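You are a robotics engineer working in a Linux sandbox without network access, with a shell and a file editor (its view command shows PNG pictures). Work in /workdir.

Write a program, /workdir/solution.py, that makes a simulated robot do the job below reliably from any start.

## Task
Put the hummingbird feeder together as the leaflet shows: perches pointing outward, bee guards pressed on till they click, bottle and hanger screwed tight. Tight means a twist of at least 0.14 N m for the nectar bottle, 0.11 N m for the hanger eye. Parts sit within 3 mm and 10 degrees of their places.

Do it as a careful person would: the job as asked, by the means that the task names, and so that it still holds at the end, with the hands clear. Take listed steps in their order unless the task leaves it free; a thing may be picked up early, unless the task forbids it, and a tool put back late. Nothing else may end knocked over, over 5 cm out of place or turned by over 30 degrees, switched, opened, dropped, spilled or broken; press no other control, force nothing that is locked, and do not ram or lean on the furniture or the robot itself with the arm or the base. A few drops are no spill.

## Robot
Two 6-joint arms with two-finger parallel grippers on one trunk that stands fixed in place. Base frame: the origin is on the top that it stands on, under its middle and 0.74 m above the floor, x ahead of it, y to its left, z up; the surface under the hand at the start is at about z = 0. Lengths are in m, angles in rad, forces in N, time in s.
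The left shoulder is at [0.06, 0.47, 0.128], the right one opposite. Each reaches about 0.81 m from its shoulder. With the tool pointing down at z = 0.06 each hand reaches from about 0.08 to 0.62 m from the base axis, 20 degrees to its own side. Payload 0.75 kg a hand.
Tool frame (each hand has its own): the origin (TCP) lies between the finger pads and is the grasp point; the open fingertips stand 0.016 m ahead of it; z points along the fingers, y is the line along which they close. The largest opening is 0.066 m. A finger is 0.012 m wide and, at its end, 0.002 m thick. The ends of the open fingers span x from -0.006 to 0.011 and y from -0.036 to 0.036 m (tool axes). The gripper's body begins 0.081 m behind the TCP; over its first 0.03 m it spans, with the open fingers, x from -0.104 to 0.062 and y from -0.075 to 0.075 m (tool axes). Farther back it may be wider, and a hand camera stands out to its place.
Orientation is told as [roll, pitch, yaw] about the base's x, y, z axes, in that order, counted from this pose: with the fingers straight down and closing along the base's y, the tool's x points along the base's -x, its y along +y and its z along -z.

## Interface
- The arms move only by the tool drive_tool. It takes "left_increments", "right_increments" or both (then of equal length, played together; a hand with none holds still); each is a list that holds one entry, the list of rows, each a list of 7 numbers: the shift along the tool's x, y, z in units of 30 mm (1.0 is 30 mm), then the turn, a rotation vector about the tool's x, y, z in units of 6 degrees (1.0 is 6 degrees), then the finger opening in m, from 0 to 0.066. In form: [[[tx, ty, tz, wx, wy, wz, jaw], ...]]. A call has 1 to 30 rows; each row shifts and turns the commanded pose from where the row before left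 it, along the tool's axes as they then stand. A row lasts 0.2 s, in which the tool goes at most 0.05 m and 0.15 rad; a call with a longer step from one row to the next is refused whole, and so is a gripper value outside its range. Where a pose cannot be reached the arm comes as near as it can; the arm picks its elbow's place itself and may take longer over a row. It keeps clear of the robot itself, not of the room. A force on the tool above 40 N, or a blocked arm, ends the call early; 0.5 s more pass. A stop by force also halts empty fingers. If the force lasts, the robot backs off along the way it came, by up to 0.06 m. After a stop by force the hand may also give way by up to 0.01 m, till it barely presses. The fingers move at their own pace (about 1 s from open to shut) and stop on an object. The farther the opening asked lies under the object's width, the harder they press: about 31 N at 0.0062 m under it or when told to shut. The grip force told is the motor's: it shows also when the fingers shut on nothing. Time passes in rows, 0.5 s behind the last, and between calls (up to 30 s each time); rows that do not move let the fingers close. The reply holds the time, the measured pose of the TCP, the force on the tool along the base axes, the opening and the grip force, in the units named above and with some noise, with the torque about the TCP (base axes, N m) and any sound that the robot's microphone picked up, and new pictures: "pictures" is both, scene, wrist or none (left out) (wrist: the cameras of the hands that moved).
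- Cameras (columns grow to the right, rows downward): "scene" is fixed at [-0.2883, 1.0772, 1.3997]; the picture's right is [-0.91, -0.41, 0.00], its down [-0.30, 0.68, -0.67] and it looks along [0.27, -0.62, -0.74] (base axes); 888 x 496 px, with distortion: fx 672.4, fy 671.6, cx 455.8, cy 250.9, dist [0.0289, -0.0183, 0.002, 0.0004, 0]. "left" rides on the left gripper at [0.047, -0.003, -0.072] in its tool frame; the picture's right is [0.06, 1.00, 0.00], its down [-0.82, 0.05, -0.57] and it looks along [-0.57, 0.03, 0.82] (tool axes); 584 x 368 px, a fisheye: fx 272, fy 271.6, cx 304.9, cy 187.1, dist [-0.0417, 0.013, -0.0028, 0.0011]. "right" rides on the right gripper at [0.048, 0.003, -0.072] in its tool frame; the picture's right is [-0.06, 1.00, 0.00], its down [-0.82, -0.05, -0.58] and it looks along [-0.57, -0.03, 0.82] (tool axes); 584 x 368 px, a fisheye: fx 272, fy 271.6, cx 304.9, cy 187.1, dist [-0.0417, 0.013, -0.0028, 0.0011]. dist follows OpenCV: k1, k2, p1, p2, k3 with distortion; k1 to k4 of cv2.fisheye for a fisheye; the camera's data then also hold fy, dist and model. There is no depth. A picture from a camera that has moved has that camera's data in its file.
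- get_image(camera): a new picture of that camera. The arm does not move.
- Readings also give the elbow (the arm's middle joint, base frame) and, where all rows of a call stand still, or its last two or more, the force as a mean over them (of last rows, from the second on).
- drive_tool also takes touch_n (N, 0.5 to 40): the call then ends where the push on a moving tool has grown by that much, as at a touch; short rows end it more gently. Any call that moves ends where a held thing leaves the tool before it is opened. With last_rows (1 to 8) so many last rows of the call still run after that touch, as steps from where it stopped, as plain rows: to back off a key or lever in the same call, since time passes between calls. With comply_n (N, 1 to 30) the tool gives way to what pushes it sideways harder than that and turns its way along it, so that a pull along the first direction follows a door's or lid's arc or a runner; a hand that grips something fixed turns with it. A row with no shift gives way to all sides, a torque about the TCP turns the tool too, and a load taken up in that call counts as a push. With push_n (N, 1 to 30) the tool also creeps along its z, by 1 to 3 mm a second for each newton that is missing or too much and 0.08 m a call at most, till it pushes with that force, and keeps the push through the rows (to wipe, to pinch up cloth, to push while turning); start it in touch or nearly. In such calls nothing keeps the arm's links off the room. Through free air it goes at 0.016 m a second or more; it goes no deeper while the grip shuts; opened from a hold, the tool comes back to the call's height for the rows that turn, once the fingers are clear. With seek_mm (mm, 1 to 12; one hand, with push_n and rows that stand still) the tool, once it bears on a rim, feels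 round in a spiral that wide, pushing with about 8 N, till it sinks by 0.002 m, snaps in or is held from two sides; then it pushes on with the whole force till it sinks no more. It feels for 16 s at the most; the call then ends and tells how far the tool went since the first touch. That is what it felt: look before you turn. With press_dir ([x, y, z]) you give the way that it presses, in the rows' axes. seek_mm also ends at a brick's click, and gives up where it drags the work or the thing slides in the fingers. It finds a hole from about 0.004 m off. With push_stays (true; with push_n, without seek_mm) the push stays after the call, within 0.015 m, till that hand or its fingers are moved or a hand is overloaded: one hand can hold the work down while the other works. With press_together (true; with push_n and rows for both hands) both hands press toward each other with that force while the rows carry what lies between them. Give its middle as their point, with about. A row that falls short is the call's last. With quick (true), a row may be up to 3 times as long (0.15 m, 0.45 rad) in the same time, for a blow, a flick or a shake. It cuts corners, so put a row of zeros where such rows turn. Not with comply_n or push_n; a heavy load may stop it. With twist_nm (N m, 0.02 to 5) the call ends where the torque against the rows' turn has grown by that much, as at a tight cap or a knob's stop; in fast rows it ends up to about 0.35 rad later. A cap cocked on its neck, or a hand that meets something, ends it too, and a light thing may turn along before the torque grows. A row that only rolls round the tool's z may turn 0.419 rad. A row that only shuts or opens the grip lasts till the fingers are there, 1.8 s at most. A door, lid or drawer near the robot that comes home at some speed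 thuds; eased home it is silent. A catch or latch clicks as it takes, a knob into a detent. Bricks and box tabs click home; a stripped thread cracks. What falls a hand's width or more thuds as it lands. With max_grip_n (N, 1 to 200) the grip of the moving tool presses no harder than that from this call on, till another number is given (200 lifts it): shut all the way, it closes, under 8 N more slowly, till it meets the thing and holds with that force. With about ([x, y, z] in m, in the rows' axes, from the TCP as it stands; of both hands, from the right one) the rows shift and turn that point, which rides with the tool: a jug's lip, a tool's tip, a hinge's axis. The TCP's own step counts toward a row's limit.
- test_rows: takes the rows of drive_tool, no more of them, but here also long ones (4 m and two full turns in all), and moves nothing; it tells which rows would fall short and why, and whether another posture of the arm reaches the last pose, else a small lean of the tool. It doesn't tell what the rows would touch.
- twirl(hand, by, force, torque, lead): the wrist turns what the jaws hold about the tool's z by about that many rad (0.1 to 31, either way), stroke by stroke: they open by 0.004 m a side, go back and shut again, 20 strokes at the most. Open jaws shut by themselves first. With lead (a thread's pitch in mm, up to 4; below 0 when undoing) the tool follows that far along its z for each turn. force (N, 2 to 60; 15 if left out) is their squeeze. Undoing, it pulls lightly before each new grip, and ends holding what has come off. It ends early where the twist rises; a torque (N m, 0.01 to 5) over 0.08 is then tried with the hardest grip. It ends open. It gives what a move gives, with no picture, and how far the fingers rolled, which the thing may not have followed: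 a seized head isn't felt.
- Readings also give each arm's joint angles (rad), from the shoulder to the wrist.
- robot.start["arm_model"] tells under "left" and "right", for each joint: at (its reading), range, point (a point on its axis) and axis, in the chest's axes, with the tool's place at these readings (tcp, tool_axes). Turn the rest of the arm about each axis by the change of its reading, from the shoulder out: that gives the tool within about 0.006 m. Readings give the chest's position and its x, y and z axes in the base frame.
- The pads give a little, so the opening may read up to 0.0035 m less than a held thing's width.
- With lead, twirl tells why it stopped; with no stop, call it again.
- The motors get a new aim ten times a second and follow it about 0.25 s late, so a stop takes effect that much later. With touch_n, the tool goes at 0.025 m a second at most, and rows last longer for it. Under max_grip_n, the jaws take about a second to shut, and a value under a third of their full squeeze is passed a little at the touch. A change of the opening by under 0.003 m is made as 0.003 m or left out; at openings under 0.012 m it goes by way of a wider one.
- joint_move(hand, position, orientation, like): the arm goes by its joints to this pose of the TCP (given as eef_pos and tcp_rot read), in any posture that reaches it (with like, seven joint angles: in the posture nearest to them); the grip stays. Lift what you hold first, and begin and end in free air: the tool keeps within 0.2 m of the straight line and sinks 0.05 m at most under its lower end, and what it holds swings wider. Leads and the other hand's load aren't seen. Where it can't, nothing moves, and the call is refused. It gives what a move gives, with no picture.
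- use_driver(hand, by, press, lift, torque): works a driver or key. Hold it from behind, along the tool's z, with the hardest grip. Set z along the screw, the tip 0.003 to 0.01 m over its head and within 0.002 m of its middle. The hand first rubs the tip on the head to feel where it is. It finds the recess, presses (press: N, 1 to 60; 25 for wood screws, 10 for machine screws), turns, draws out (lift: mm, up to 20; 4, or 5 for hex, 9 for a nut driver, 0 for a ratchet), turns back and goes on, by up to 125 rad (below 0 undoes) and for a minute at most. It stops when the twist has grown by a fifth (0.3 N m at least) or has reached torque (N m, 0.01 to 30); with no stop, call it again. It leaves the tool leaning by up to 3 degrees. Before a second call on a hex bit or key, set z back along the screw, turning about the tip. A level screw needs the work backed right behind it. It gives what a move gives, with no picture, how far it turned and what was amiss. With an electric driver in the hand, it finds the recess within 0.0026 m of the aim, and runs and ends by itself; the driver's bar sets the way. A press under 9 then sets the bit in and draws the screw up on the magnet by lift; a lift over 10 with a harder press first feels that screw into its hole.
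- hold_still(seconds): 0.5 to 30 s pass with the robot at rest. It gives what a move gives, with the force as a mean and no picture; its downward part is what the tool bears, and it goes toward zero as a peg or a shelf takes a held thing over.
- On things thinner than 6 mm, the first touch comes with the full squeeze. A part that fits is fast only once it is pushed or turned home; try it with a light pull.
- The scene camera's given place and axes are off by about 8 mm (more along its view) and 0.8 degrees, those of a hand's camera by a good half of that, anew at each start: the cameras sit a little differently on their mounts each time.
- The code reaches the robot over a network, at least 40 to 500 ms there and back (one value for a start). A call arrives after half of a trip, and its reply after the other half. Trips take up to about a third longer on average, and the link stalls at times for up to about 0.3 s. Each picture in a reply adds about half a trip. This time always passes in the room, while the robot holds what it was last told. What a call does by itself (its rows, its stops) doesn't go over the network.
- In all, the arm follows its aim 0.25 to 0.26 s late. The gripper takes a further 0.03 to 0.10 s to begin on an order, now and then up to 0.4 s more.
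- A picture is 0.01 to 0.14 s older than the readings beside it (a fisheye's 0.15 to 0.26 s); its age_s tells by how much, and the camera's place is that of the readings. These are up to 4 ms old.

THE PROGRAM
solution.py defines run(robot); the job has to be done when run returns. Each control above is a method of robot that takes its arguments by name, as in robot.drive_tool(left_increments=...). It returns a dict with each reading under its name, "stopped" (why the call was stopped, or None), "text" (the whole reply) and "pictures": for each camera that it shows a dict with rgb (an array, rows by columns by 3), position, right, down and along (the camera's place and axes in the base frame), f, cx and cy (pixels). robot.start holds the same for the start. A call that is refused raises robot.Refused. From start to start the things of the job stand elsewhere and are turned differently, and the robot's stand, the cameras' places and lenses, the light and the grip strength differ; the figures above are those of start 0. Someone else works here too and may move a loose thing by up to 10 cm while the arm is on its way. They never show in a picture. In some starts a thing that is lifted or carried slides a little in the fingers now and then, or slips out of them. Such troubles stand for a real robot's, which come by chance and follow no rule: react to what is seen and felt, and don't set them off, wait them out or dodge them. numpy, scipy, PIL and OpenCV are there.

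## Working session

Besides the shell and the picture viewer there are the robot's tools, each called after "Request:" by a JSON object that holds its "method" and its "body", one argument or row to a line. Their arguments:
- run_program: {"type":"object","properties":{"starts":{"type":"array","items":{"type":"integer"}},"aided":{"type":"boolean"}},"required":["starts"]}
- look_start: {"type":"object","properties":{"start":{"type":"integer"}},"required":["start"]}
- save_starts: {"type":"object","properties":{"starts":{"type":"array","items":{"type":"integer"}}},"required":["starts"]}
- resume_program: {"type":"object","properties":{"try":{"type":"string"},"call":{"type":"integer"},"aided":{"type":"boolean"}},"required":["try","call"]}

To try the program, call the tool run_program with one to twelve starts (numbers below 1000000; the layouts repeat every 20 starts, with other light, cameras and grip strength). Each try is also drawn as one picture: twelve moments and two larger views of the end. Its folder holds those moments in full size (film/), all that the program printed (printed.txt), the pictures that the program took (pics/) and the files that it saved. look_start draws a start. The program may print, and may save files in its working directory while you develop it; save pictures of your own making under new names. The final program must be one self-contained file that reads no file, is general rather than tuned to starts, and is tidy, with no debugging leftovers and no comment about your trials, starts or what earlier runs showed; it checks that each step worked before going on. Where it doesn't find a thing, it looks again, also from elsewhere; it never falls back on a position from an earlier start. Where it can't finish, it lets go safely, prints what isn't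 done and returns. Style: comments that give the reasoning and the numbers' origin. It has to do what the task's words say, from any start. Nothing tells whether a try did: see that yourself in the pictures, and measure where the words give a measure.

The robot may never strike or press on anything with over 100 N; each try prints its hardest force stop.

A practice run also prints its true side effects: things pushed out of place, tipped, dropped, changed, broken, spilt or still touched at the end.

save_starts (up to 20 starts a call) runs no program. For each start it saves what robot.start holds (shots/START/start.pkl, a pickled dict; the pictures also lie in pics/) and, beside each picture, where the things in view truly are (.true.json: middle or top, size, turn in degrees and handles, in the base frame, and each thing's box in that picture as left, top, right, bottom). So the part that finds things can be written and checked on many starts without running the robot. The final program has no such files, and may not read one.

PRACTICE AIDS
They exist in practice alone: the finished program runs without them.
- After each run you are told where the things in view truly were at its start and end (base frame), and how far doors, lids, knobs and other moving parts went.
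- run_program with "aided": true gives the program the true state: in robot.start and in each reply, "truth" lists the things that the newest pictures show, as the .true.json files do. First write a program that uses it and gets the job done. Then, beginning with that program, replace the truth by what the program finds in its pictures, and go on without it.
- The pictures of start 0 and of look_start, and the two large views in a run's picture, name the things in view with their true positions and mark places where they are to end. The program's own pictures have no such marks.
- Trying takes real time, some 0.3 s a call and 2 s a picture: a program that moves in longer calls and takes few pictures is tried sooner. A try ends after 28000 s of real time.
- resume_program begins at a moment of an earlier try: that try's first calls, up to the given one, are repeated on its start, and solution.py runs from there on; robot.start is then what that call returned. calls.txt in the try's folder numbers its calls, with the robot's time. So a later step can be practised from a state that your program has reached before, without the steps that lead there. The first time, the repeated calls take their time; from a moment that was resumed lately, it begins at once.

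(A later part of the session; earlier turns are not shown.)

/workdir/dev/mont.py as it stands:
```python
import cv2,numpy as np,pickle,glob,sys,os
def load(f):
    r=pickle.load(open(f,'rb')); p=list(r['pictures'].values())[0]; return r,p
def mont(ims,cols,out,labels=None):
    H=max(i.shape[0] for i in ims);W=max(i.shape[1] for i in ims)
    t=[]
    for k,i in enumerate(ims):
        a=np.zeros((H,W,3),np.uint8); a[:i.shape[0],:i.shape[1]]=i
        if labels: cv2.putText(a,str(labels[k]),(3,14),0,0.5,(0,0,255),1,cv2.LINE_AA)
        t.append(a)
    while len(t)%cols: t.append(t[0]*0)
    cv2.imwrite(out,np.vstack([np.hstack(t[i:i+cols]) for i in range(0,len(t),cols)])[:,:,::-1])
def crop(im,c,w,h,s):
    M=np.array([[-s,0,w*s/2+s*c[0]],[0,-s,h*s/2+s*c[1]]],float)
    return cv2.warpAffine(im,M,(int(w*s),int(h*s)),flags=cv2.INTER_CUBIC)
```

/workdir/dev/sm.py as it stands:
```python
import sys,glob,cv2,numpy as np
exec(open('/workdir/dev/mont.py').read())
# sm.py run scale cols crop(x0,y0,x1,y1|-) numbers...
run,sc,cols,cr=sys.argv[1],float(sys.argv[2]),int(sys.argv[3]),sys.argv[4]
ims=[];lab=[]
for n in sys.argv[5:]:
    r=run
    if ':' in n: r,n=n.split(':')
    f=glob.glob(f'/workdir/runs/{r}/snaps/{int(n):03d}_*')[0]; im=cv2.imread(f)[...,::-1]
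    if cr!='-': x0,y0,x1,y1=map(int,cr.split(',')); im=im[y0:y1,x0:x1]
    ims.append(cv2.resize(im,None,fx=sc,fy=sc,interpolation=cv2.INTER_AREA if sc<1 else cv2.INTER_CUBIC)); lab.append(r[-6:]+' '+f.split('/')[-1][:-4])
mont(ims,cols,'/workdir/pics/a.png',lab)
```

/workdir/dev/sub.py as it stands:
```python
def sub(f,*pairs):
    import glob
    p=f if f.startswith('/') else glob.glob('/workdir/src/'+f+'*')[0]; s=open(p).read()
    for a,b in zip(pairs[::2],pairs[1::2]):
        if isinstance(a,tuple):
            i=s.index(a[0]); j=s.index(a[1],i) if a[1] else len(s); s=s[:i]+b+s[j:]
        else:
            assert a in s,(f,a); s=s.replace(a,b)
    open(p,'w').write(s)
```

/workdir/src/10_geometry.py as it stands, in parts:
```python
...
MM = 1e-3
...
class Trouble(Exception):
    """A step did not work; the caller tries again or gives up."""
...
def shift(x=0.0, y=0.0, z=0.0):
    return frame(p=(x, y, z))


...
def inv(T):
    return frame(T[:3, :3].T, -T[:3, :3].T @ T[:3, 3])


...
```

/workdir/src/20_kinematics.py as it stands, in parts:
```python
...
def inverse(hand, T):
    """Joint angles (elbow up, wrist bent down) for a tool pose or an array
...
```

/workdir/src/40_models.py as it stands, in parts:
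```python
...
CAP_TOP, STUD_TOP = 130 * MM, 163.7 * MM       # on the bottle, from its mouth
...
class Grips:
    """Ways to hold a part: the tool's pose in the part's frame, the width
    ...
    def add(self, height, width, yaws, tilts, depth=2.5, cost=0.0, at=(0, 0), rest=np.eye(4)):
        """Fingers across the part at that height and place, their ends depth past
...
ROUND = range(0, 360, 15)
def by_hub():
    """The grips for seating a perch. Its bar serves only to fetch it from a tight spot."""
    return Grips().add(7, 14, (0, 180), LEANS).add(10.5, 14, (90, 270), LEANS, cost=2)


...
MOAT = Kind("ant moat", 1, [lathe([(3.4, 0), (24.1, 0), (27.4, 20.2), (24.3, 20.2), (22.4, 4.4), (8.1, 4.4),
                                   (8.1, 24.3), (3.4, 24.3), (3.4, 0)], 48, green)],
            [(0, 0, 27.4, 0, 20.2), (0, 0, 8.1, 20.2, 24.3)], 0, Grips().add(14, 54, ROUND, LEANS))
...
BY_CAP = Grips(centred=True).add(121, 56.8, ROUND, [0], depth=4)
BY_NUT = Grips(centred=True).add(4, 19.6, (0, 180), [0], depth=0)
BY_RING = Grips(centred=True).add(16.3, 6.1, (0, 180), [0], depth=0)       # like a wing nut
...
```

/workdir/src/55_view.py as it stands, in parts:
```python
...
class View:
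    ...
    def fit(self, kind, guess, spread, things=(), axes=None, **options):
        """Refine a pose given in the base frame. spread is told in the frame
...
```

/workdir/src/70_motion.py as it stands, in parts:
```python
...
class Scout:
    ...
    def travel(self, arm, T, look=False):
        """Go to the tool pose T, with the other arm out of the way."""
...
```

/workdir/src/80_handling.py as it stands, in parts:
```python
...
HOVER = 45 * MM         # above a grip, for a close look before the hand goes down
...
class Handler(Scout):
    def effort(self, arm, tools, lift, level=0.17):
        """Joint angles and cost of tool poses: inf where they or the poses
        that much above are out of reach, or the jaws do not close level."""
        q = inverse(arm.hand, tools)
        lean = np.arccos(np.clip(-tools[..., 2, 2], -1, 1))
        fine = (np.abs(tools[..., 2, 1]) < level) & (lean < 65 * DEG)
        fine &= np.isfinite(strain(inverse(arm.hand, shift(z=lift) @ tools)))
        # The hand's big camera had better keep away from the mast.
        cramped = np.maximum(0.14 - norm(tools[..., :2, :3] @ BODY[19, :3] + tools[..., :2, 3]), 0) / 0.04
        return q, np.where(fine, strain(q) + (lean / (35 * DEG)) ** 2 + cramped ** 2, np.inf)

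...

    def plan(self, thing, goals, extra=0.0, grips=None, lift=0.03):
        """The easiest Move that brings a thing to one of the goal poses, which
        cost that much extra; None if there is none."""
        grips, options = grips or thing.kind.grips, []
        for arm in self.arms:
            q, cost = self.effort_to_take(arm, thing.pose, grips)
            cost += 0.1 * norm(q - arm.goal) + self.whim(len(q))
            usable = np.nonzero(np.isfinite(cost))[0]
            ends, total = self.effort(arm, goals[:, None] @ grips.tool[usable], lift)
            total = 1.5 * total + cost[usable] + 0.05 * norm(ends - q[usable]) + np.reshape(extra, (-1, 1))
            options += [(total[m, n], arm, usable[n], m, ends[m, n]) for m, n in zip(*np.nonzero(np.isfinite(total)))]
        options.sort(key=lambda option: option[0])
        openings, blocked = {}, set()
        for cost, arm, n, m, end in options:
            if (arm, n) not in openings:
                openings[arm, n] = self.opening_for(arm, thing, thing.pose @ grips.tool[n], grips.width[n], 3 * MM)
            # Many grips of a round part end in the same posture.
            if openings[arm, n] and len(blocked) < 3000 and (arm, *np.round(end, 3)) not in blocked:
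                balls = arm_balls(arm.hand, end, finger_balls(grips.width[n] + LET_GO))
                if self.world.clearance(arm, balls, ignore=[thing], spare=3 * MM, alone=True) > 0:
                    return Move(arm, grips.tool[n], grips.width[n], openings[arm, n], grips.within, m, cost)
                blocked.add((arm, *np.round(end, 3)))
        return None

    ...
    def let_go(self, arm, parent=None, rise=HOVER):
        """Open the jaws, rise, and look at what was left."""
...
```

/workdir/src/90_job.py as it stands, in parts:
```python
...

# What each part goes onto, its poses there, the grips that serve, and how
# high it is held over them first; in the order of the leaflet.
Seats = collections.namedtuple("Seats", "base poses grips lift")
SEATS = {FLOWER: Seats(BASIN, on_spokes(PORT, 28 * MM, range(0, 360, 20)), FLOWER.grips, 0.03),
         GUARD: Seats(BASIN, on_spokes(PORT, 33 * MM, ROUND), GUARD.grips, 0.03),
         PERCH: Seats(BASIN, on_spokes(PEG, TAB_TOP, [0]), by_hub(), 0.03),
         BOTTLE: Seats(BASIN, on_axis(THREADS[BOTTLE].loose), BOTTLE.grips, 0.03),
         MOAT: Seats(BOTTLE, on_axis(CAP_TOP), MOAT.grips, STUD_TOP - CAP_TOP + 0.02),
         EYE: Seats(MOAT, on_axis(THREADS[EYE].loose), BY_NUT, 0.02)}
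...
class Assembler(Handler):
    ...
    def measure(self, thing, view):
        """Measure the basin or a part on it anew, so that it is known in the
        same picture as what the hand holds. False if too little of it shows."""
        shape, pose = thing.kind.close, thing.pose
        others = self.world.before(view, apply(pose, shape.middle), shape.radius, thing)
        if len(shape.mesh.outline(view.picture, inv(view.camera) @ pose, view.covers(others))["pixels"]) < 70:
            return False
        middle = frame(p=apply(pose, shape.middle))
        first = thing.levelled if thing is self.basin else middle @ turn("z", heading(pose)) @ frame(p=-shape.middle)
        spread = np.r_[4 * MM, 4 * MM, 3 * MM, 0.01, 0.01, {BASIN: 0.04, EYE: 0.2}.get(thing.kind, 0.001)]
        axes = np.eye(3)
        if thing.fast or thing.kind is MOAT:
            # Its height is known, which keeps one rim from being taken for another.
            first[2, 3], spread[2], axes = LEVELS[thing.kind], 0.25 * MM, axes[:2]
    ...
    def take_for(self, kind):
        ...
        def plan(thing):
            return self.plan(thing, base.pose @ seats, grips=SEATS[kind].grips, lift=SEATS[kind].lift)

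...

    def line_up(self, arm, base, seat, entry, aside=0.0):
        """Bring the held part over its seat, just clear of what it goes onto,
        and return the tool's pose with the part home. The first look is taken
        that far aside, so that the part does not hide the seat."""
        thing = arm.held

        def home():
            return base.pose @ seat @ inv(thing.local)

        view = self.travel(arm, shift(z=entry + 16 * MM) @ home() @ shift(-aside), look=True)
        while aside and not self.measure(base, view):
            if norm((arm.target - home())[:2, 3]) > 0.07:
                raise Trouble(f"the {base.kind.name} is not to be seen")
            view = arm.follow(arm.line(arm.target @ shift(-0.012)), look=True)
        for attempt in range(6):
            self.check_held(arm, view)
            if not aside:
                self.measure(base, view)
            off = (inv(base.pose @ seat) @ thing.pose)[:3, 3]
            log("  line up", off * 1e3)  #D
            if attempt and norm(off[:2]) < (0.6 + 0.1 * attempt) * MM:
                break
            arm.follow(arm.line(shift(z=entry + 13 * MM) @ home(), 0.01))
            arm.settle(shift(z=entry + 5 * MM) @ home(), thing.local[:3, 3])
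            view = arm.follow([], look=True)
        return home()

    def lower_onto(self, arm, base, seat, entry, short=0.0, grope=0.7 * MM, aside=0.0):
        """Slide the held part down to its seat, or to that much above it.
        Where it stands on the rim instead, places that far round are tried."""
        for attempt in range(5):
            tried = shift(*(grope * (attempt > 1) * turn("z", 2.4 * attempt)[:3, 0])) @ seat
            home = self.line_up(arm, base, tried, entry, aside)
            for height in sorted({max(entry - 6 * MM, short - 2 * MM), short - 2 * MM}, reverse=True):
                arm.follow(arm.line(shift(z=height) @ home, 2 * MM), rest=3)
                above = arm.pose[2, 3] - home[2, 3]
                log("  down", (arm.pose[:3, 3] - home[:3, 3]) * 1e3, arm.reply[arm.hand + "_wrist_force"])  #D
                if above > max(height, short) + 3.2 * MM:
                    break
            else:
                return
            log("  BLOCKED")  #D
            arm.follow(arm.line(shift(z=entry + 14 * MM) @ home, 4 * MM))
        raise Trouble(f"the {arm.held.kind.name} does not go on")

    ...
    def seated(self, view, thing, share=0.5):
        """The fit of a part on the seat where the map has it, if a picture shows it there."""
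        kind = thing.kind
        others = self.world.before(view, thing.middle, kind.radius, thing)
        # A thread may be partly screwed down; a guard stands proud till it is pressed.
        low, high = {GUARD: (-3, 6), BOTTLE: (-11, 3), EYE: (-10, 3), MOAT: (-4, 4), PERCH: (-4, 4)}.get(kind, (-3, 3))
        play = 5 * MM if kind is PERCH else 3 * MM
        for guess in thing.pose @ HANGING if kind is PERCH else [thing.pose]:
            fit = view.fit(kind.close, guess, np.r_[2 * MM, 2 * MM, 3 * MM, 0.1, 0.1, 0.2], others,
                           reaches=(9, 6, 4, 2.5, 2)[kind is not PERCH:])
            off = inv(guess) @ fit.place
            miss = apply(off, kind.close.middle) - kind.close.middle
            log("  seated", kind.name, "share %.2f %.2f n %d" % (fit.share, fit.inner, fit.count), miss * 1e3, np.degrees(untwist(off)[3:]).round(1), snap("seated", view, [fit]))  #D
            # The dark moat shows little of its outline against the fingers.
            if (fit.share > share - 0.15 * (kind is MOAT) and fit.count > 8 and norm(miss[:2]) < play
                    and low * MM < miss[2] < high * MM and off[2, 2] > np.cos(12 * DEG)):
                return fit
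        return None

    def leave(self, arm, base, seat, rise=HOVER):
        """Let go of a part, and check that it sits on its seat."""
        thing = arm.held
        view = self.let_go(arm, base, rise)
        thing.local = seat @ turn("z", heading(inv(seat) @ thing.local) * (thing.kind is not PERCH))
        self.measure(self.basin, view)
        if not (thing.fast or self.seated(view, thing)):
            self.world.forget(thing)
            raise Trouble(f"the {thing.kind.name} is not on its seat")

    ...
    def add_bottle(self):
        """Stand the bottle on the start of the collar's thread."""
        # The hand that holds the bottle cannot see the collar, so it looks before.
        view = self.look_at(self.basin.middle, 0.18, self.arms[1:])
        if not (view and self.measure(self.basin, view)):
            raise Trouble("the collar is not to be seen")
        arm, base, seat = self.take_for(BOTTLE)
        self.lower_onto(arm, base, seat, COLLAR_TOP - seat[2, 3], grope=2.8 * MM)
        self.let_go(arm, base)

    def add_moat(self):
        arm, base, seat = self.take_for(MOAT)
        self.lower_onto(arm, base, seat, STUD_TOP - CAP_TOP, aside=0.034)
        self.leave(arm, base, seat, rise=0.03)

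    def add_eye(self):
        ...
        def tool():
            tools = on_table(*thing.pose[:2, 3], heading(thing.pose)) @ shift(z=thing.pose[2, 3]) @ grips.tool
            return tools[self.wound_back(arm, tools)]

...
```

```bash
cd /workdir && python3 - <<'EOF'
exec(open('/workdir/dev/sub.py').read())
sub('80', '''    def effort(self, arm, tools, lift, level=0.17):
        """Joint angles and cost of tool poses: inf where they or the poses
        that much above are out of reach, or the jaws do not close level."""''',
'''    def effort(self, arm, tools, lift, aside=0.0, level=0.17):
        """Joint angles and cost of tool poses: inf where they or the poses that
        much above and aside are out of reach, or the jaws do not close level."""''',
"inverse(arm.hand, shift(z=lift) @ tools)))", "inverse(arm.hand, shift(z=lift) @ tools @ shift(-aside))))",
"grips=None, lift=0.03):", "grips=None, lift=0.03, aside=0.0):",
"grips.tool[usable], lift)", "grips.tool[usable], lift, aside)")
sub('90', '''the grips that serve, and how
# high it is held over them first; in the order of the leaflet.
Seats = collections.namedtuple("Seats", "base poses grips lift")''', '''the grips that serve, and how high and
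# how far aside it is held first, so as not to hide its seat; in the leaflet's order.
Seats = collections.namedtuple("Seats", "base poses grips lift aside", defaults=[0.03, 0.0])''',
"FLOWER.grips, 0.03)", "FLOWER.grips)", "GUARD.grips, 0.03)", "GUARD.grips)", "by_hub(), 0.03)", "by_hub())", "BOTTLE.grips, 0.03)", "BOTTLE.grips)",
"MOAT.grips, STUD_TOP - CAP_TOP + 0.02)", "BY_WALL, STUD_TOP - CAP_TOP + 0.025, 0.03)",
"return self.plan(thing, base.pose @ seats, grips=SEATS[kind].grips, lift=SEATS[kind].lift)", "return self.plan(thing, base.pose @ seats, 0.0, *SEATS[kind][2:])",
('    def line_up(self', '        for attempt in range(6):'), '''    def line_up(self, arm, base, seat, entry):
        """Bring the held part over its seat, just clear of what it goes onto,
        and return the tool's pose with the part home."""
        def home():
            return base.pose @ seat @ inv(thing.local)

        thing, aside = arm.held, SEATS[arm.held.kind].aside
        view = self.travel(arm, shift(z=entry + 16 * MM) @ home() @ shift(-aside), look=True)
        if aside and not self.measure(base, view):
            raise Trouble(f"the {base.kind.name} is not to be seen")
''',
"grope=0.7 * MM, aside=0.0):", "grope=0.7 * MM):", "tried, entry, aside)", "tried, entry)",
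"def leave(self, arm, base, seat, rise=HOVER):", "def leave(self, arm, base, seat):", "self.let_go(arm, base, rise)", "self.let_go(arm, base)",
'''        self.lower_onto(arm, base, seat, STUD_TOP - CAP_TOP, aside=0.034)
        self.leave(arm, base, seat, rise=0.03)
''', '''        self.lower_onto(arm, base, seat, STUD_TOP - CAP_TOP)
        self.measure(arm.held, self.let_go(arm, base, 0.03))
''',
'''            # The dark moat shows little of its outline against the fingers.
            if (fit.share > share - 0.15 * (kind is MOAT) and''', '''            if (fit.share > share and''',
'''["pixels"]) < 70:''', '''["pixels"]) < (70 if thing is self.basin else 55):''')
sub('40', "BY_NUT = ", "BY_WALL = Grips().add(14, 54, ROUND, (-10, 0, 10))     # leaning more, the moat would hide the cap\nBY_NUT = ")
EOF
grep -h "see ant moat" runs/02[69]*/log.txt | awk '{print $5}' | sort -n | head -12 | tr '\n' ' '; echo
for r in 67 70 73; do echo == $r; grep -B7 -A3 TROUBLE runs/029_start$r/log.txt | grep -v JUMP | cut -c1-250; done
```

```text
0.68 0.71 0.74 0.78 0.79 0.81 0.81 0.81 0.85 0.86 0.86 0.87 
== 67
    roll 0.45 z 165.3 tq 0.10 fz 18 w 56.2 (197 -13 116 101) (197 -13 23 -47)
    roll 1.08 z 164.7 tq 0.09 fz 18 w 56.2 (197 -13 116 65) (197 -13 23 -47)
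    roll 1.71 z 164.1 tq 0.11 fz 18 w 56.2 (197 -13 116 29) (197 -13 23 -47)
    roll 2.34 z 163.6 tq 0.08 fz 17 w 56.2 (197 -13 115 -7) (197 -13 23 -47)
    roll 2.80 z 163.6 tq 0.10 fz 19 w 56.2 (197 -13 115 -33) (197 -13 23 -47)
  reached 0.00
  see nectar bottle share 0.10 0.37 n 26 tries 8 z 35.0 tilt [-0.  4.] d [-1.6 -0.9  2.8] 120
TROUBLE the nectar bottle is not where it was 1380.8
SAVED t600 1380.8
review right True [194.729 -21.096   0.756] 121
  seated perch share 0.88 0.86 n 51 [ 0.123  1.77  -0.845] [0.7 7.1 1.8] 122
== 70
  held bare stays 0.82 -> 0.80 share 0.80 0.75 n 195   d [ 0. -0.  0.] [0. 0. 0.] TRUE d [7. 3. 1.] tilt 0/0 9
  put [-0.249 -0.204 -0.366]
  left at True [-0.233 -0.713 -0.393] 10
cal left 0.99 210; cal left 0.94 226; cal left 0.85 235; cal left 0.87 183; cal left 0.98 273; cal left 0.98 218; cal right 0.91 193; cal right 0.98 266; cal right 0.82 220; cal right 0.74 154; cal right 0.89 201; cal right 0.87 193; SAVED s150_set_u
STEP add_flower 462.9
gone flower [0.402 0.303 0.006]
hover flower left cost 0.2 q [ 0.46  0.21  1.87 -0.    1.06 -0.52] False 11
TROUBLE the flower is no longer there 473.4
SAVED t154 473.4
review left True [209.967 -10.931  -0.165] 12
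STEP add_flower 479.6
--
  reached 0.00
  see hanger eye share 0.36 0.34 n 31 tries 8 z 184.8 tilt [-0. -3.] d [5.7 1.  0.3] 145
TROUBLE the hanger eye is not where it was 2026.2
SAVED t791 2026.2
review right True [206.284 -12.541   1.958] 146
  seated perch share 0.67 0.60 n 37 [-2.28  -0.496 -0.766] [ 0.6 -2.3 -1.8] 147
== 73
   text: 887.8 left hand out of reach, approached as far as the arm can: row 1 (row 1: the arm would meet the robot's body; short by 0.009 m and 0.0 rad)
   text: 890.3 left hand out of reach, approached as far as the arm can: row 3 (row 3: the arm would meet the robot's body; short by 0.004 m and 0.017 rad)
   text: 892.7 left hand out of reach, approached as far as the arm can: row 3 (row 3: the arm would meet the robot's body; short by 0.006 m and 0.017 rad)
   text: 894.0 left hand out of reach, approached as far as the arm can: row 1 (row 1: the arm would meet the robot's body; short by 0.005 m and 0.0 rad)
   text: 895.2 left hand out of reach, approached as far as the arm can: row 1 (row 1: the arm would meet the robot's body; short by 0.005 m and 0.0 rad)
   text: 896.5 left hand out of reach, approached as far as the arm can: row 1 (row 1: the arm would meet the robot's body; short by 0.014 m and 0.017 rad)
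STOP left None left hand out of reach, approached as far as the arm can: row 1 (row 1: the arm would meet the robot's body; short by 0.014 m and 0.017 rad)
TROUBLE the left arm stopped: out of reach 896.5
SAVED t363 896.5
review left True [210.416  -5.343   0.035] 73
STEP add_perch 902.8
--
SAVED s394_add_perch 974.5
STEP add_perch 974.5
hover perch left cost 4.6 q [ 0.65 -0.08  2.46 -0.34  1.4  -0.36] True 82
   text: 987.7 left hand out of reach, approached as far as the arm can: row 2 (row 2: the arm would meet the robot's body; short by 0.006 m and 0.0 rad)
   text: 997.8 left hand out of reach, approached as far as the arm can: row 3 (row 3: the arm would meet the robot's body; short by 0.004 m and 0.017 rad)
   text: 999.1 left hand out of reach, approached as far as the arm can: row 1 (row 1: the arm would meet the robot's body; short by 0.018 m and 0.017 rad)
STOP left None left hand out of reach, approached as far as the arm can: row 1 (row 1: the arm would meet the robot's body; short by 0.018 m and 0.017 rad)
TROUBLE the left arm stopped: out of reach 999.1
SAVED t403 999.1
review left True [210.351  -5.941   0.677] 83
  seated perch share 0.70 0.92 n 62 [-0.085  0.656 -0.512] [-1.9  7.8 -0.1] 84
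```

```bash
cd /workdir && python3 dev/sm.py 029_start67 0.6 2 - 119 120 029_start70:144 029_start70:145; grep -n "see nectar\|see hanger" runs/029_start67/log.txt | cut -c1-130 | head -12;  grep "see hanger" runs/029_start70/log.txt | cut -c1-130; awk '/STEP add_perch/{f=1} f&&/STEP add_bottle/{exit} f' runs/029_start73/log.txt | grep -v "JUMP\|seated\|held\|line up\|down\|see basin" | sed 's/left hand out of reach, approached as far as the arm can//' | cut -c1-170 | head -70
```

```text
320:  see nectar bottle share 0.86 0.66 n 138 tries 1 z 40.3 tilt [-8. -0.] d [-0.3  2.4  0. ] 117
321:  see nectar bottle share 0.95 0.52 n 217 tries 1 z 41.1 tilt [-18.  -1.] d [-0.6  0.8  0.8] 118
335:  see nectar bottle share 0.91 0.50 n 211 tries 1 z 37.2 tilt [-15.  13.] d [-2.2  1.2 -0.3] 119
347:  see nectar bottle share 0.10 0.37 n 26 tries 8 z 35.0 tilt [-0.  4.] d [-1.6 -0.9  2.8] 120
362:  see nectar bottle share 0.88 0.74 n 146 tries 1 z 33.3 tilt [-3. 15.] d [ 0.2 -2.6  0.8] 131
363:  see nectar bottle share 0.86 0.61 n 203 tries 1 z 33.7 tilt [-4. 20.] d [-0.2  0.6  0.3] 132
391:  see nectar bottle share 0.94 0.66 n 174 tries 1 z 33.8 tilt [-3. -7.] d [1.8 0.7 1.6] 133
399:  see nectar bottle share 0.93 1.00 n 52 tries 1 z 32.1 tilt [-0. -7.] d [-3.  -0.5  0.1] 137
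452:  see hanger eye share 0.82 0.57 n 87 tries 1 z 191.2 tilt [3. 5.] d [ 2.4  0.4 -1.1] 156
460:  see hanger eye share 0.82 0.42 n 89 tries 2 z 190.1 tilt [10. -9.] d [ 2.2  1.1 -0.4] 157
468:  see hanger eye share 0.85 0.58 n 91 tries 1 z 189.5 tilt [4. 8.] d [ 2.2  1.3 -0.1] 158
476:  see hanger eye share 0.82 0.58 n 90 tries 3 z 189.4 tilt [-2. -5.] d [ 3.  -0.5  1.1] 159
  see hanger eye share 0.76 0.57 n 76 tries 8 z 189.8 tilt [ 3. -3.] d [ 0.   0.1 -0.7] 135
  see hanger eye share 0.68 0.49 n 67 tries 8 z 189.7 tilt [-1. -9.] d [4.2 1.9 0.4] 136
  see hanger eye share 0.67 0.56 n 78 tries 8 z 190.2 tilt [ 4. -3.] d [-0.3  1.1  0.8] 137
  see hanger eye share 0.69 0.53 n 70 tries 8 z 189.0 tilt [ 0. -5.] d [ 0.6  0.1 -0.4] 138
  see hanger eye share 0.67 0.49 n 66 tries 8 z 188.4 tilt [-0.  4.] d [ 0.8  0.7 -0.1] 139
  see hanger eye share 0.72 0.49 n 73 tries 8 z 187.4 tilt [-2. -8.] d [2.2 1.5 0.5] 140
  see hanger eye share 0.71 0.54 n 77 tries 8 z 187.4 tilt [3. 3.] d [0.2 0.3 2.4] 141
  see hanger eye share 0.68 0.67 n 67 tries 8 z 186.9 tilt [-0.  3.] d [ 1.6  0.3 -0.1] 142
  see hanger eye share 0.75 0.54 n 77 tries 8 z 185.8 tilt [2. 7.] d [ 0.3  1.6 -1.5] 143
  see hanger eye share 0.76 0.50 n 76 tries 8 z 185.7 tilt [-2. -1.] d [-0.1  1.4  0.8] 144
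  see hanger eye share 0.36 0.34 n 31 tries 8 z 184.8 tilt [-0. -3.] d [5.7 1.  0.3] 145
  see hanger eye share 0.66 0.63 n 54 tries 8 z 184.8 tilt [ 2. -3.] d [ 0.1  0.1 -1.7] 153
  see hanger eye share 0.68 0.55 n 75 tries 8 z 183.7 tilt [ 4. -1.] d [-0.5  0.5 -1.1] 154
  see hanger eye share 0.70 0.69 n 66 tries 8 z 184.6 tilt [3. 2.] d [-0.1  0.1  1.7] 155
STEP add_perch 875.2
hover perch left cost 4.6 q [ 0.64 -0.07  2.46 -0.34  1.39 -0.36] True 72
   text: 887.8 : row 1 (row 1: the arm would meet the robot's body; short by 0.009 m and 0.0 rad)
   text: 890.3 : row 3 (row 3: the arm would meet the robot's body; short by 0.004 m and 0.017 rad)
   text: 892.7 : row 3 (row 3: the arm would meet the robot's body; short by 0.006 m and 0.017 rad)
   text: 894.0 : row 1 (row 1: the arm would meet the robot's body; short by 0.005 m and 0.0 rad)
   text: 895.2 : row 1 (row 1: the arm would meet the robot's body; short by 0.005 m and 0.0 rad)
   text: 896.5 : row 1 (row 1: the arm would meet the robot's body; short by 0.014 m and 0.017 rad)
STOP left None : row 1 (row 1: the arm would meet the robot's body; short by 0.014 m and 0.017 rad)
TROUBLE the left arm stopped: out of reach 896.5
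SAVED t363 896.5
review left True [210.416  -5.343   0.035] 73
STEP add_perch 902.8
hover perch left cost 0.8 q [ 0.23 -0.14  2.3   0.    0.97  1.02] True 74
  at grip share 0.95 off [-0.042  0.723  0.399] lag [ 0.213 -0.113  0.441] z 1.2 75
  grip 0.013 29.0
SAVED s394_add_perch 974.5
STEP add_perch 974.5
hover perch left cost 4.6 q [ 0.65 -0.08  2.46 -0.34  1.4  -0.36] True 82
   text: 987.7 : row 2 (row 2: the arm would meet the robot's body; short by 0.006 m and 0.0 rad)
   text: 997.8 : row 3 (row 3: the arm would meet the robot's body; short by 0.004 m and 0.017 rad)
   text: 999.1 : row 1 (row 1: the arm would meet the robot's body; short by 0.018 m and 0.017 rad)
STOP left None : row 1 (row 1: the arm would meet the robot's body; short by 0.018 m and 0.017 rad)
TROUBLE the left arm stopped: out of reach 999.1
SAVED t403 999.1
review left True [210.351  -5.941   0.677] 83
STEP add_perch 1004.5
hover perch left cost 0.4 q [ 0.35  0.11  1.99  0.    1.03 -1.36] True 85
  at grip share 0.90 off [-0.381  0.142 -1.106] lag [-0.024  0.123 -1.196] z 0.5 86
  grip 0.013 30.1
SAVED s425_add_perch 1056.2
STEP add_perch 1056.2
hover perch left cost 0.3 q [ 0.75  0.6   1.23 -0.    1.31  0.79] True 93
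  at grip share 0.93 off [-0.275  0.203 -0.694] lag [-0.764  0.502 -1.   ] z 0.2 94
  grip 0.013 30.4
SAVED s447_add_perch 1114.1
STEP add_perch 1114.1
   text: 1124.4 : row 19 (row 19: the arm would meet the robot's body; short by 0.008 m and 0.0 rad)
hover perch left cost 5.2 q [ 0.64 -0.08  2.46 -0.34  1.4  -0.37] True 100
hover perch left cost 5.2 q [ 0.   -0.45  2.58  0.07  1.17  0.36] True 101
  at grip share 0.98 off [-0.366 -0.508 -0.694] lag [-0.003  0.341 -0.375] z 1.7 102
  grip 0.013 30.8
  put [ 0.038 -0.588  0.427]
  left at True [-0.141 -3.069  0.985] 105
hover perch left cost 0.6 q [-0.05 -0.03  2.19  0.21  1.   -1.73] True 106
  at grip share 0.97 off [ 0.366  0.672 -0.117] lag [-0.54  -0.334 -0.021] z 1.1 107
  grip 0.013 29.9
SAVED s485_add_perch 1211.1
```

View /workdir/pics/a.png

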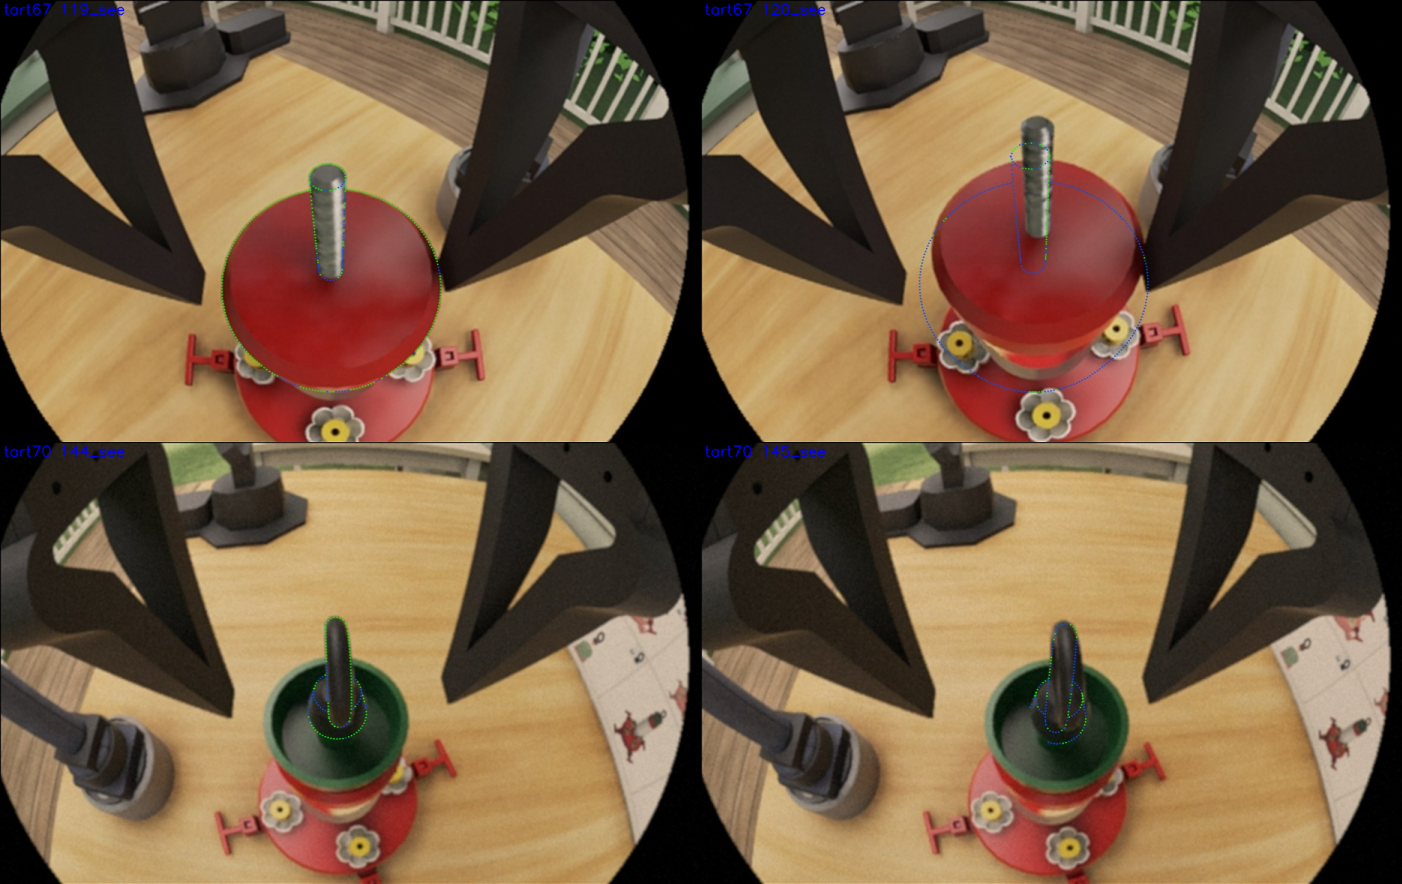

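```bash
cd /workdir && grep -B16 -A3 "TROUBLE the hanger" runs/029_start70/log.txt | cut -c1-170; grep -A22 "see hanger eye share 0.66 0.63" runs/029_start70/log.txt | cut -c1-150;  grep -B16 -A3 "TROUBLE the nectar" runs/029_start67/log.txt | cut -c1-170; grep -A3 "see nectar bottle share 0.86 0.61" runs/029_start67/log.txt; for r in 029_start*; do :; done; for r in runs/029_start*; do echo $r $(grep "see nectar" $r/log.txt | sed 's/.* d \[/[/; s/\].*/]/' | tr '\n' ' '); done
```

```text
   JUMP call 786 2013.4 feeder basin [0.209, -0.01, 0.023] -161.0 0 -> [0.214, -0.009, 0.023] -161.0 0
   JUMP call 786 2013.4 feeder perch [0.296, 0.019, 0.011] 19.0 7 -> [0.301, 0.021, 0.011] 19.0 7
   JUMP call 786 2013.4 feeder flower [0.223, -0.054, 0.033] -61.0 0 -> [0.228, -0.053, 0.033] -61.0 0
   JUMP call 786 2013.4 feeder perch [0.238, -0.098, 0.011] -71.0 7 -> [0.243, -0.096, 0.011] -71.0 7
   JUMP call 786 2013.4 feeder perch [0.121, -0.039, 0.011] -161.0 7 -> [0.126, -0.038, 0.011] -161.0 7
   JUMP call 786 2013.4 feeder flower [0.193, 0.033, 0.033] 38.0 0 -> [0.198, 0.034, 0.033] 39.0 0
   JUMP call 786 2013.4 feeder perch [0.179, 0.077, 0.011] 109.0 7 -> [0.184, 0.078, 0.011] 109.0 7
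   JUMP call 786 2013.4 ant moat [0.208, -0.01, 0.174] 168.0 0 -> [0.213, -0.009, 0.174] 168.0 0
   JUMP call 786 2013.4 bee guard [0.223, -0.054, 0.041] 142.0 0 -> [0.228, -0.053, 0.041] 142.0 0
   JUMP call 786 2013.4 bee guard [0.165, -0.025, 0.041] 160.0 0 -> [0.17, -0.024, 0.041] 160.0 0
   JUMP call 786 2013.4 bee guard [0.194, 0.033, 0.041] -121.0 0 -> [0.199, 0.034, 0.041] -121.0 0
   JUMP call 786 2013.4 bee guard [0.252, 0.004, 0.041] 39.0 0 -> [0.257, 0.006, 0.041] 39.0 0
   JUMP call 786 2013.4 nectar bottle [0.209, -0.01, 0.114] -37.0 0 -> [0.214, -0.009, 0.114] -37.0 0
   JUMP call 786 2013.4 hanger eye [0.209, -0.01, 0.208] 94.0 0 -> [0.214, -0.009, 0.208] 95.0 0
  reached 0.00
  see hanger eye share 0.36 0.34 n 31 tries 8 z 184.8 tilt [-0. -3.] d [5.7 1.  0.3] 145
TROUBLE the hanger eye is not where it was 2026.2
SAVED t791 2026.2
review right True [206.284 -12.541   1.958] 146
  seated perch share 0.67 0.60 n 37 [-2.28  -0.496 -0.766] [ 0.6 -2.3 -1.8] 147
  see hanger eye share 0.66 0.63 n 54 tries 8 z 184.8 tilt [ 2. -3.] d [ 0.1  0.1 -1.7] 153
  see hanger eye share 0.68 0.55 n 75 tries 8 z 183.7 tilt [ 4. -1.] d [-0.5  0.5 -1.1] 154
  regrip 0.0057 29.9 [ 0.694 -0.007 34.177]
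    roll 0.28 z 217.6 tq 0.05 fz 9 w 5.7 (213 -9 208 58) (214 -9 23 -161)
    roll 0.91 z 217.0 tq 0.25 fz 8 w 5.7 (213 -10 208 24) (213 -10 23 -163)
    roll 0.98 z 217.4 tq 0.35 fz 11 w 6.0 (213 -10 208 20) (213 -10 23 -165)
    roll 1.05 z 217.0 tq 0.43 fz 11 w 6.0 (213 -10 208 17) (213 -10 23 -165)
  reached 0.25
  see hanger eye share 0.70 0.69 n 66 tries 8 z 184.6 tilt [3. 2.] d [-0.1  0.1  1.7] 155
  tight at [-0.124  0.021 22.529]
SAVED s808_tighten_eye 2070.0
STEP inspect 2070.0
review right True [205.102 -13.648   2.865] 156
  seated perch share 0.71 0.55 n 34 [-2.445 -0.269 -0.839] [-0.4 -2.4  0.8] 157
  seated perch share 0.81 0.44 n 39 [-2.512 -0.914 -1.714] [-0.5 -0.3 -0.8] 158
  seated perch share 0.91 0.56 n 43 [-1.475 -0.123 -1.314] [-1.2  0.4 -0.8] 159
  seated perch share 0.94 0.76 n 45 [-0.036 -1.138 -0.576] [-0.   7.3 -0.6] 160
SAVED s810_inspect 2075.6
    roll 2.39 z 170.4 tq 0.11 fz 8 w 55.9 (198 -13 119 -55) (198 -13 23 -46)
    roll 2.80 z 170.5 tq 0.12 fz 10 w 55.9 (198 -13 119 -79) (198 -13 23 -46)
  reached 0.00
  see nectar bottle share 0.91 0.50 n 211 tries 1 z 37.2 tilt [-15.  13.] d [-2.2  1.2 -0.3] 119
  regrip 0.0562 31.0 [  0.111   0.352 131.337]
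    roll -2.07 z 166.8 tq 0.12 fz 20 w 56.2 (197 -11 118 -114) (197 -11 23 -46)
    roll -1.44 z 166.8 tq 0.13 fz 18 w 56.2 (197 -11 118 -150) (197 -11 23 -46)
    roll -0.81 z 166.2 tq 0.09 fz 20 w 56.2 (197 -13 117 174) (197 -13 23 -47)
    roll -0.18 z 165.8 tq 0.13 fz 18 w 56.2 (197 -13 117 138) (197 -13 23 -47)
    roll 0.45 z 165.3 tq 0.10 fz 18 w 56.2 (197 -13 116 101) (197 -13 23 -47)
    roll 1.08 z 164.7 tq 0.09 fz 18 w 56.2 (197 -13 116 65) (197 -13 23 -47)
    roll 1.71 z 164.1 tq 0.11 fz 18 w 56.2 (197 -13 116 29) (197 -13 23 -47)
    roll 2.34 z 163.6 tq 0.08 fz 17 w 56.2 (197 -13 115 -7) (197 -13 23 -47)
    roll 2.80 z 163.6 tq 0.10 fz 19 w 56.2 (197 -13 115 -33) (197 -13 23 -47)
  reached 0.00
  see nectar bottle share 0.10 0.37 n 26 tries 8 z 35.0 tilt [-0.  4.] d [-1.6 -0.9  2.8] 120
TROUBLE the nectar bottle is not where it was 1380.8
SAVED t600 1380.8
review right True [194.729 -21.096   0.756] 121
  seated perch share 0.88 0.86 n 51 [ 0.123  1.77  -0.845] [0.7 7.1 1.8] 122
  see nectar bottle share 0.86 0.61 n 203 tries 1 z 33.7 tilt [-4. 20.] d [-0.2  0.6  0.3] 132
  regrip 0.0562 30.9 [  0.39    0.415 132.488]
    roll -2.12 z 165.5 tq 0.13 fz 12 w 56.2 (187 -19 115 -63) (187 -19 23 -42)
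    roll -1.49 z 164.6 tq 0.07 fz 20 w 56.2 (187 -20 114 -99) (187 -20 23 -42)
runs/029_start45 [-0.6 0.9 0.4] [-0.1 0. -0.5] [ 0.4 -0.1 1.1] [-0.8 -0.3 0.9] [0.6 0.9 0.3] [-0.2 -1.2 -1.9]
runs/029_start46 [ 0. 0.6 -0.5] [0.2 0.9 0.3] [ 1.3 0.2 -0.7] [ 0.4 -0.9 -0.6] [-0.3 0.1 0.6] [-0.4 1.2 -0. ]
runs/029_start48 [-0.5 0.5 1.3] [ 0.4 -0.1 -0.1] [-0.8 -0.1 0.9] [-0. -0.6 0.3] [ 0.1 0.3 -0.6] [ 1. -0.5 0.3]
runs/029_start49 [-0.6 1.9 -0.3] [ 0.2 -0.4 -0.3] [ 1. -0.5 1.5] [-0.8 0.2 0.6] [0. 0.5 0.3] [-0.7 -0.4 -1.8]
runs/029_start55 [-1.6 1. 0.2] [ 0.7 0.1 -0.3] [ 0.2 -0.3 1.3] [ 0.3 0.4 -0.5] [-0.1 0. 0.7] [ 0.5 -0. -1.8]
runs/029_start56 [-2.7 1.1 0.1] [-0.2 0.2 -0.9] [2. 0.4 0.2] [2.1 0.3 0.1] [-0.5 0.6 1.3] [-1.5 1. -0.8]
runs/029_start57 [-2.2 1.4 0.8] [ 0.8 -0. -0.4] [ 1.7 -1. 0.5] [ 1.1 -1.3 0.5] [-1.9 -0.4 -0.4] [0.5 0.4 0. ]
runs/029_start59 [ 1.5 -0.1 0.4] [-0.6 0.4 -0.5] [ 0.9 -0.3 1.1] [-0.2 -0.3 0. ] [-0.5 -0.1 0.9] [-0.6 0.8 0. ]
runs/029_start62 [-0.8 0.9 1.1] [ 0.4 0. -0.6] [ 0.7 -0.1 0.3] [ 0.5 -0.5 -0.4] [-0.1 0.5 1.2] [-0.3 -1.3 0.2]
runs/029_start67 [-0.3 2.4 0. ] [-0.6 0.8 0.8] [-2.2 1.2 -0.3] [-1.6 -0.9 2.8] [ 0.2 -2.6 0.8] [-0.2 0.6 0.3] [1.8 0.7 1.6] [-3. -0.5 0.1]
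runs/029_start70 [-0.8 1.1 0.9] [-0.3 0. -0.8] [-0. -0.2 0.4] [ 0.2 0.5 -0.1] [-0.8 -0.2 -0. ] [-0.3 -0.6 0. ]
runs/029_start73 [-0.4 0.5 0.2] [-0.1 -0.2 -0.3] [-2.4 -1.5 0.8] [-0.4 -0.2 -0.2] [-0.1 0.5 1. ] [ 0.1 -0.5 0.1]
```

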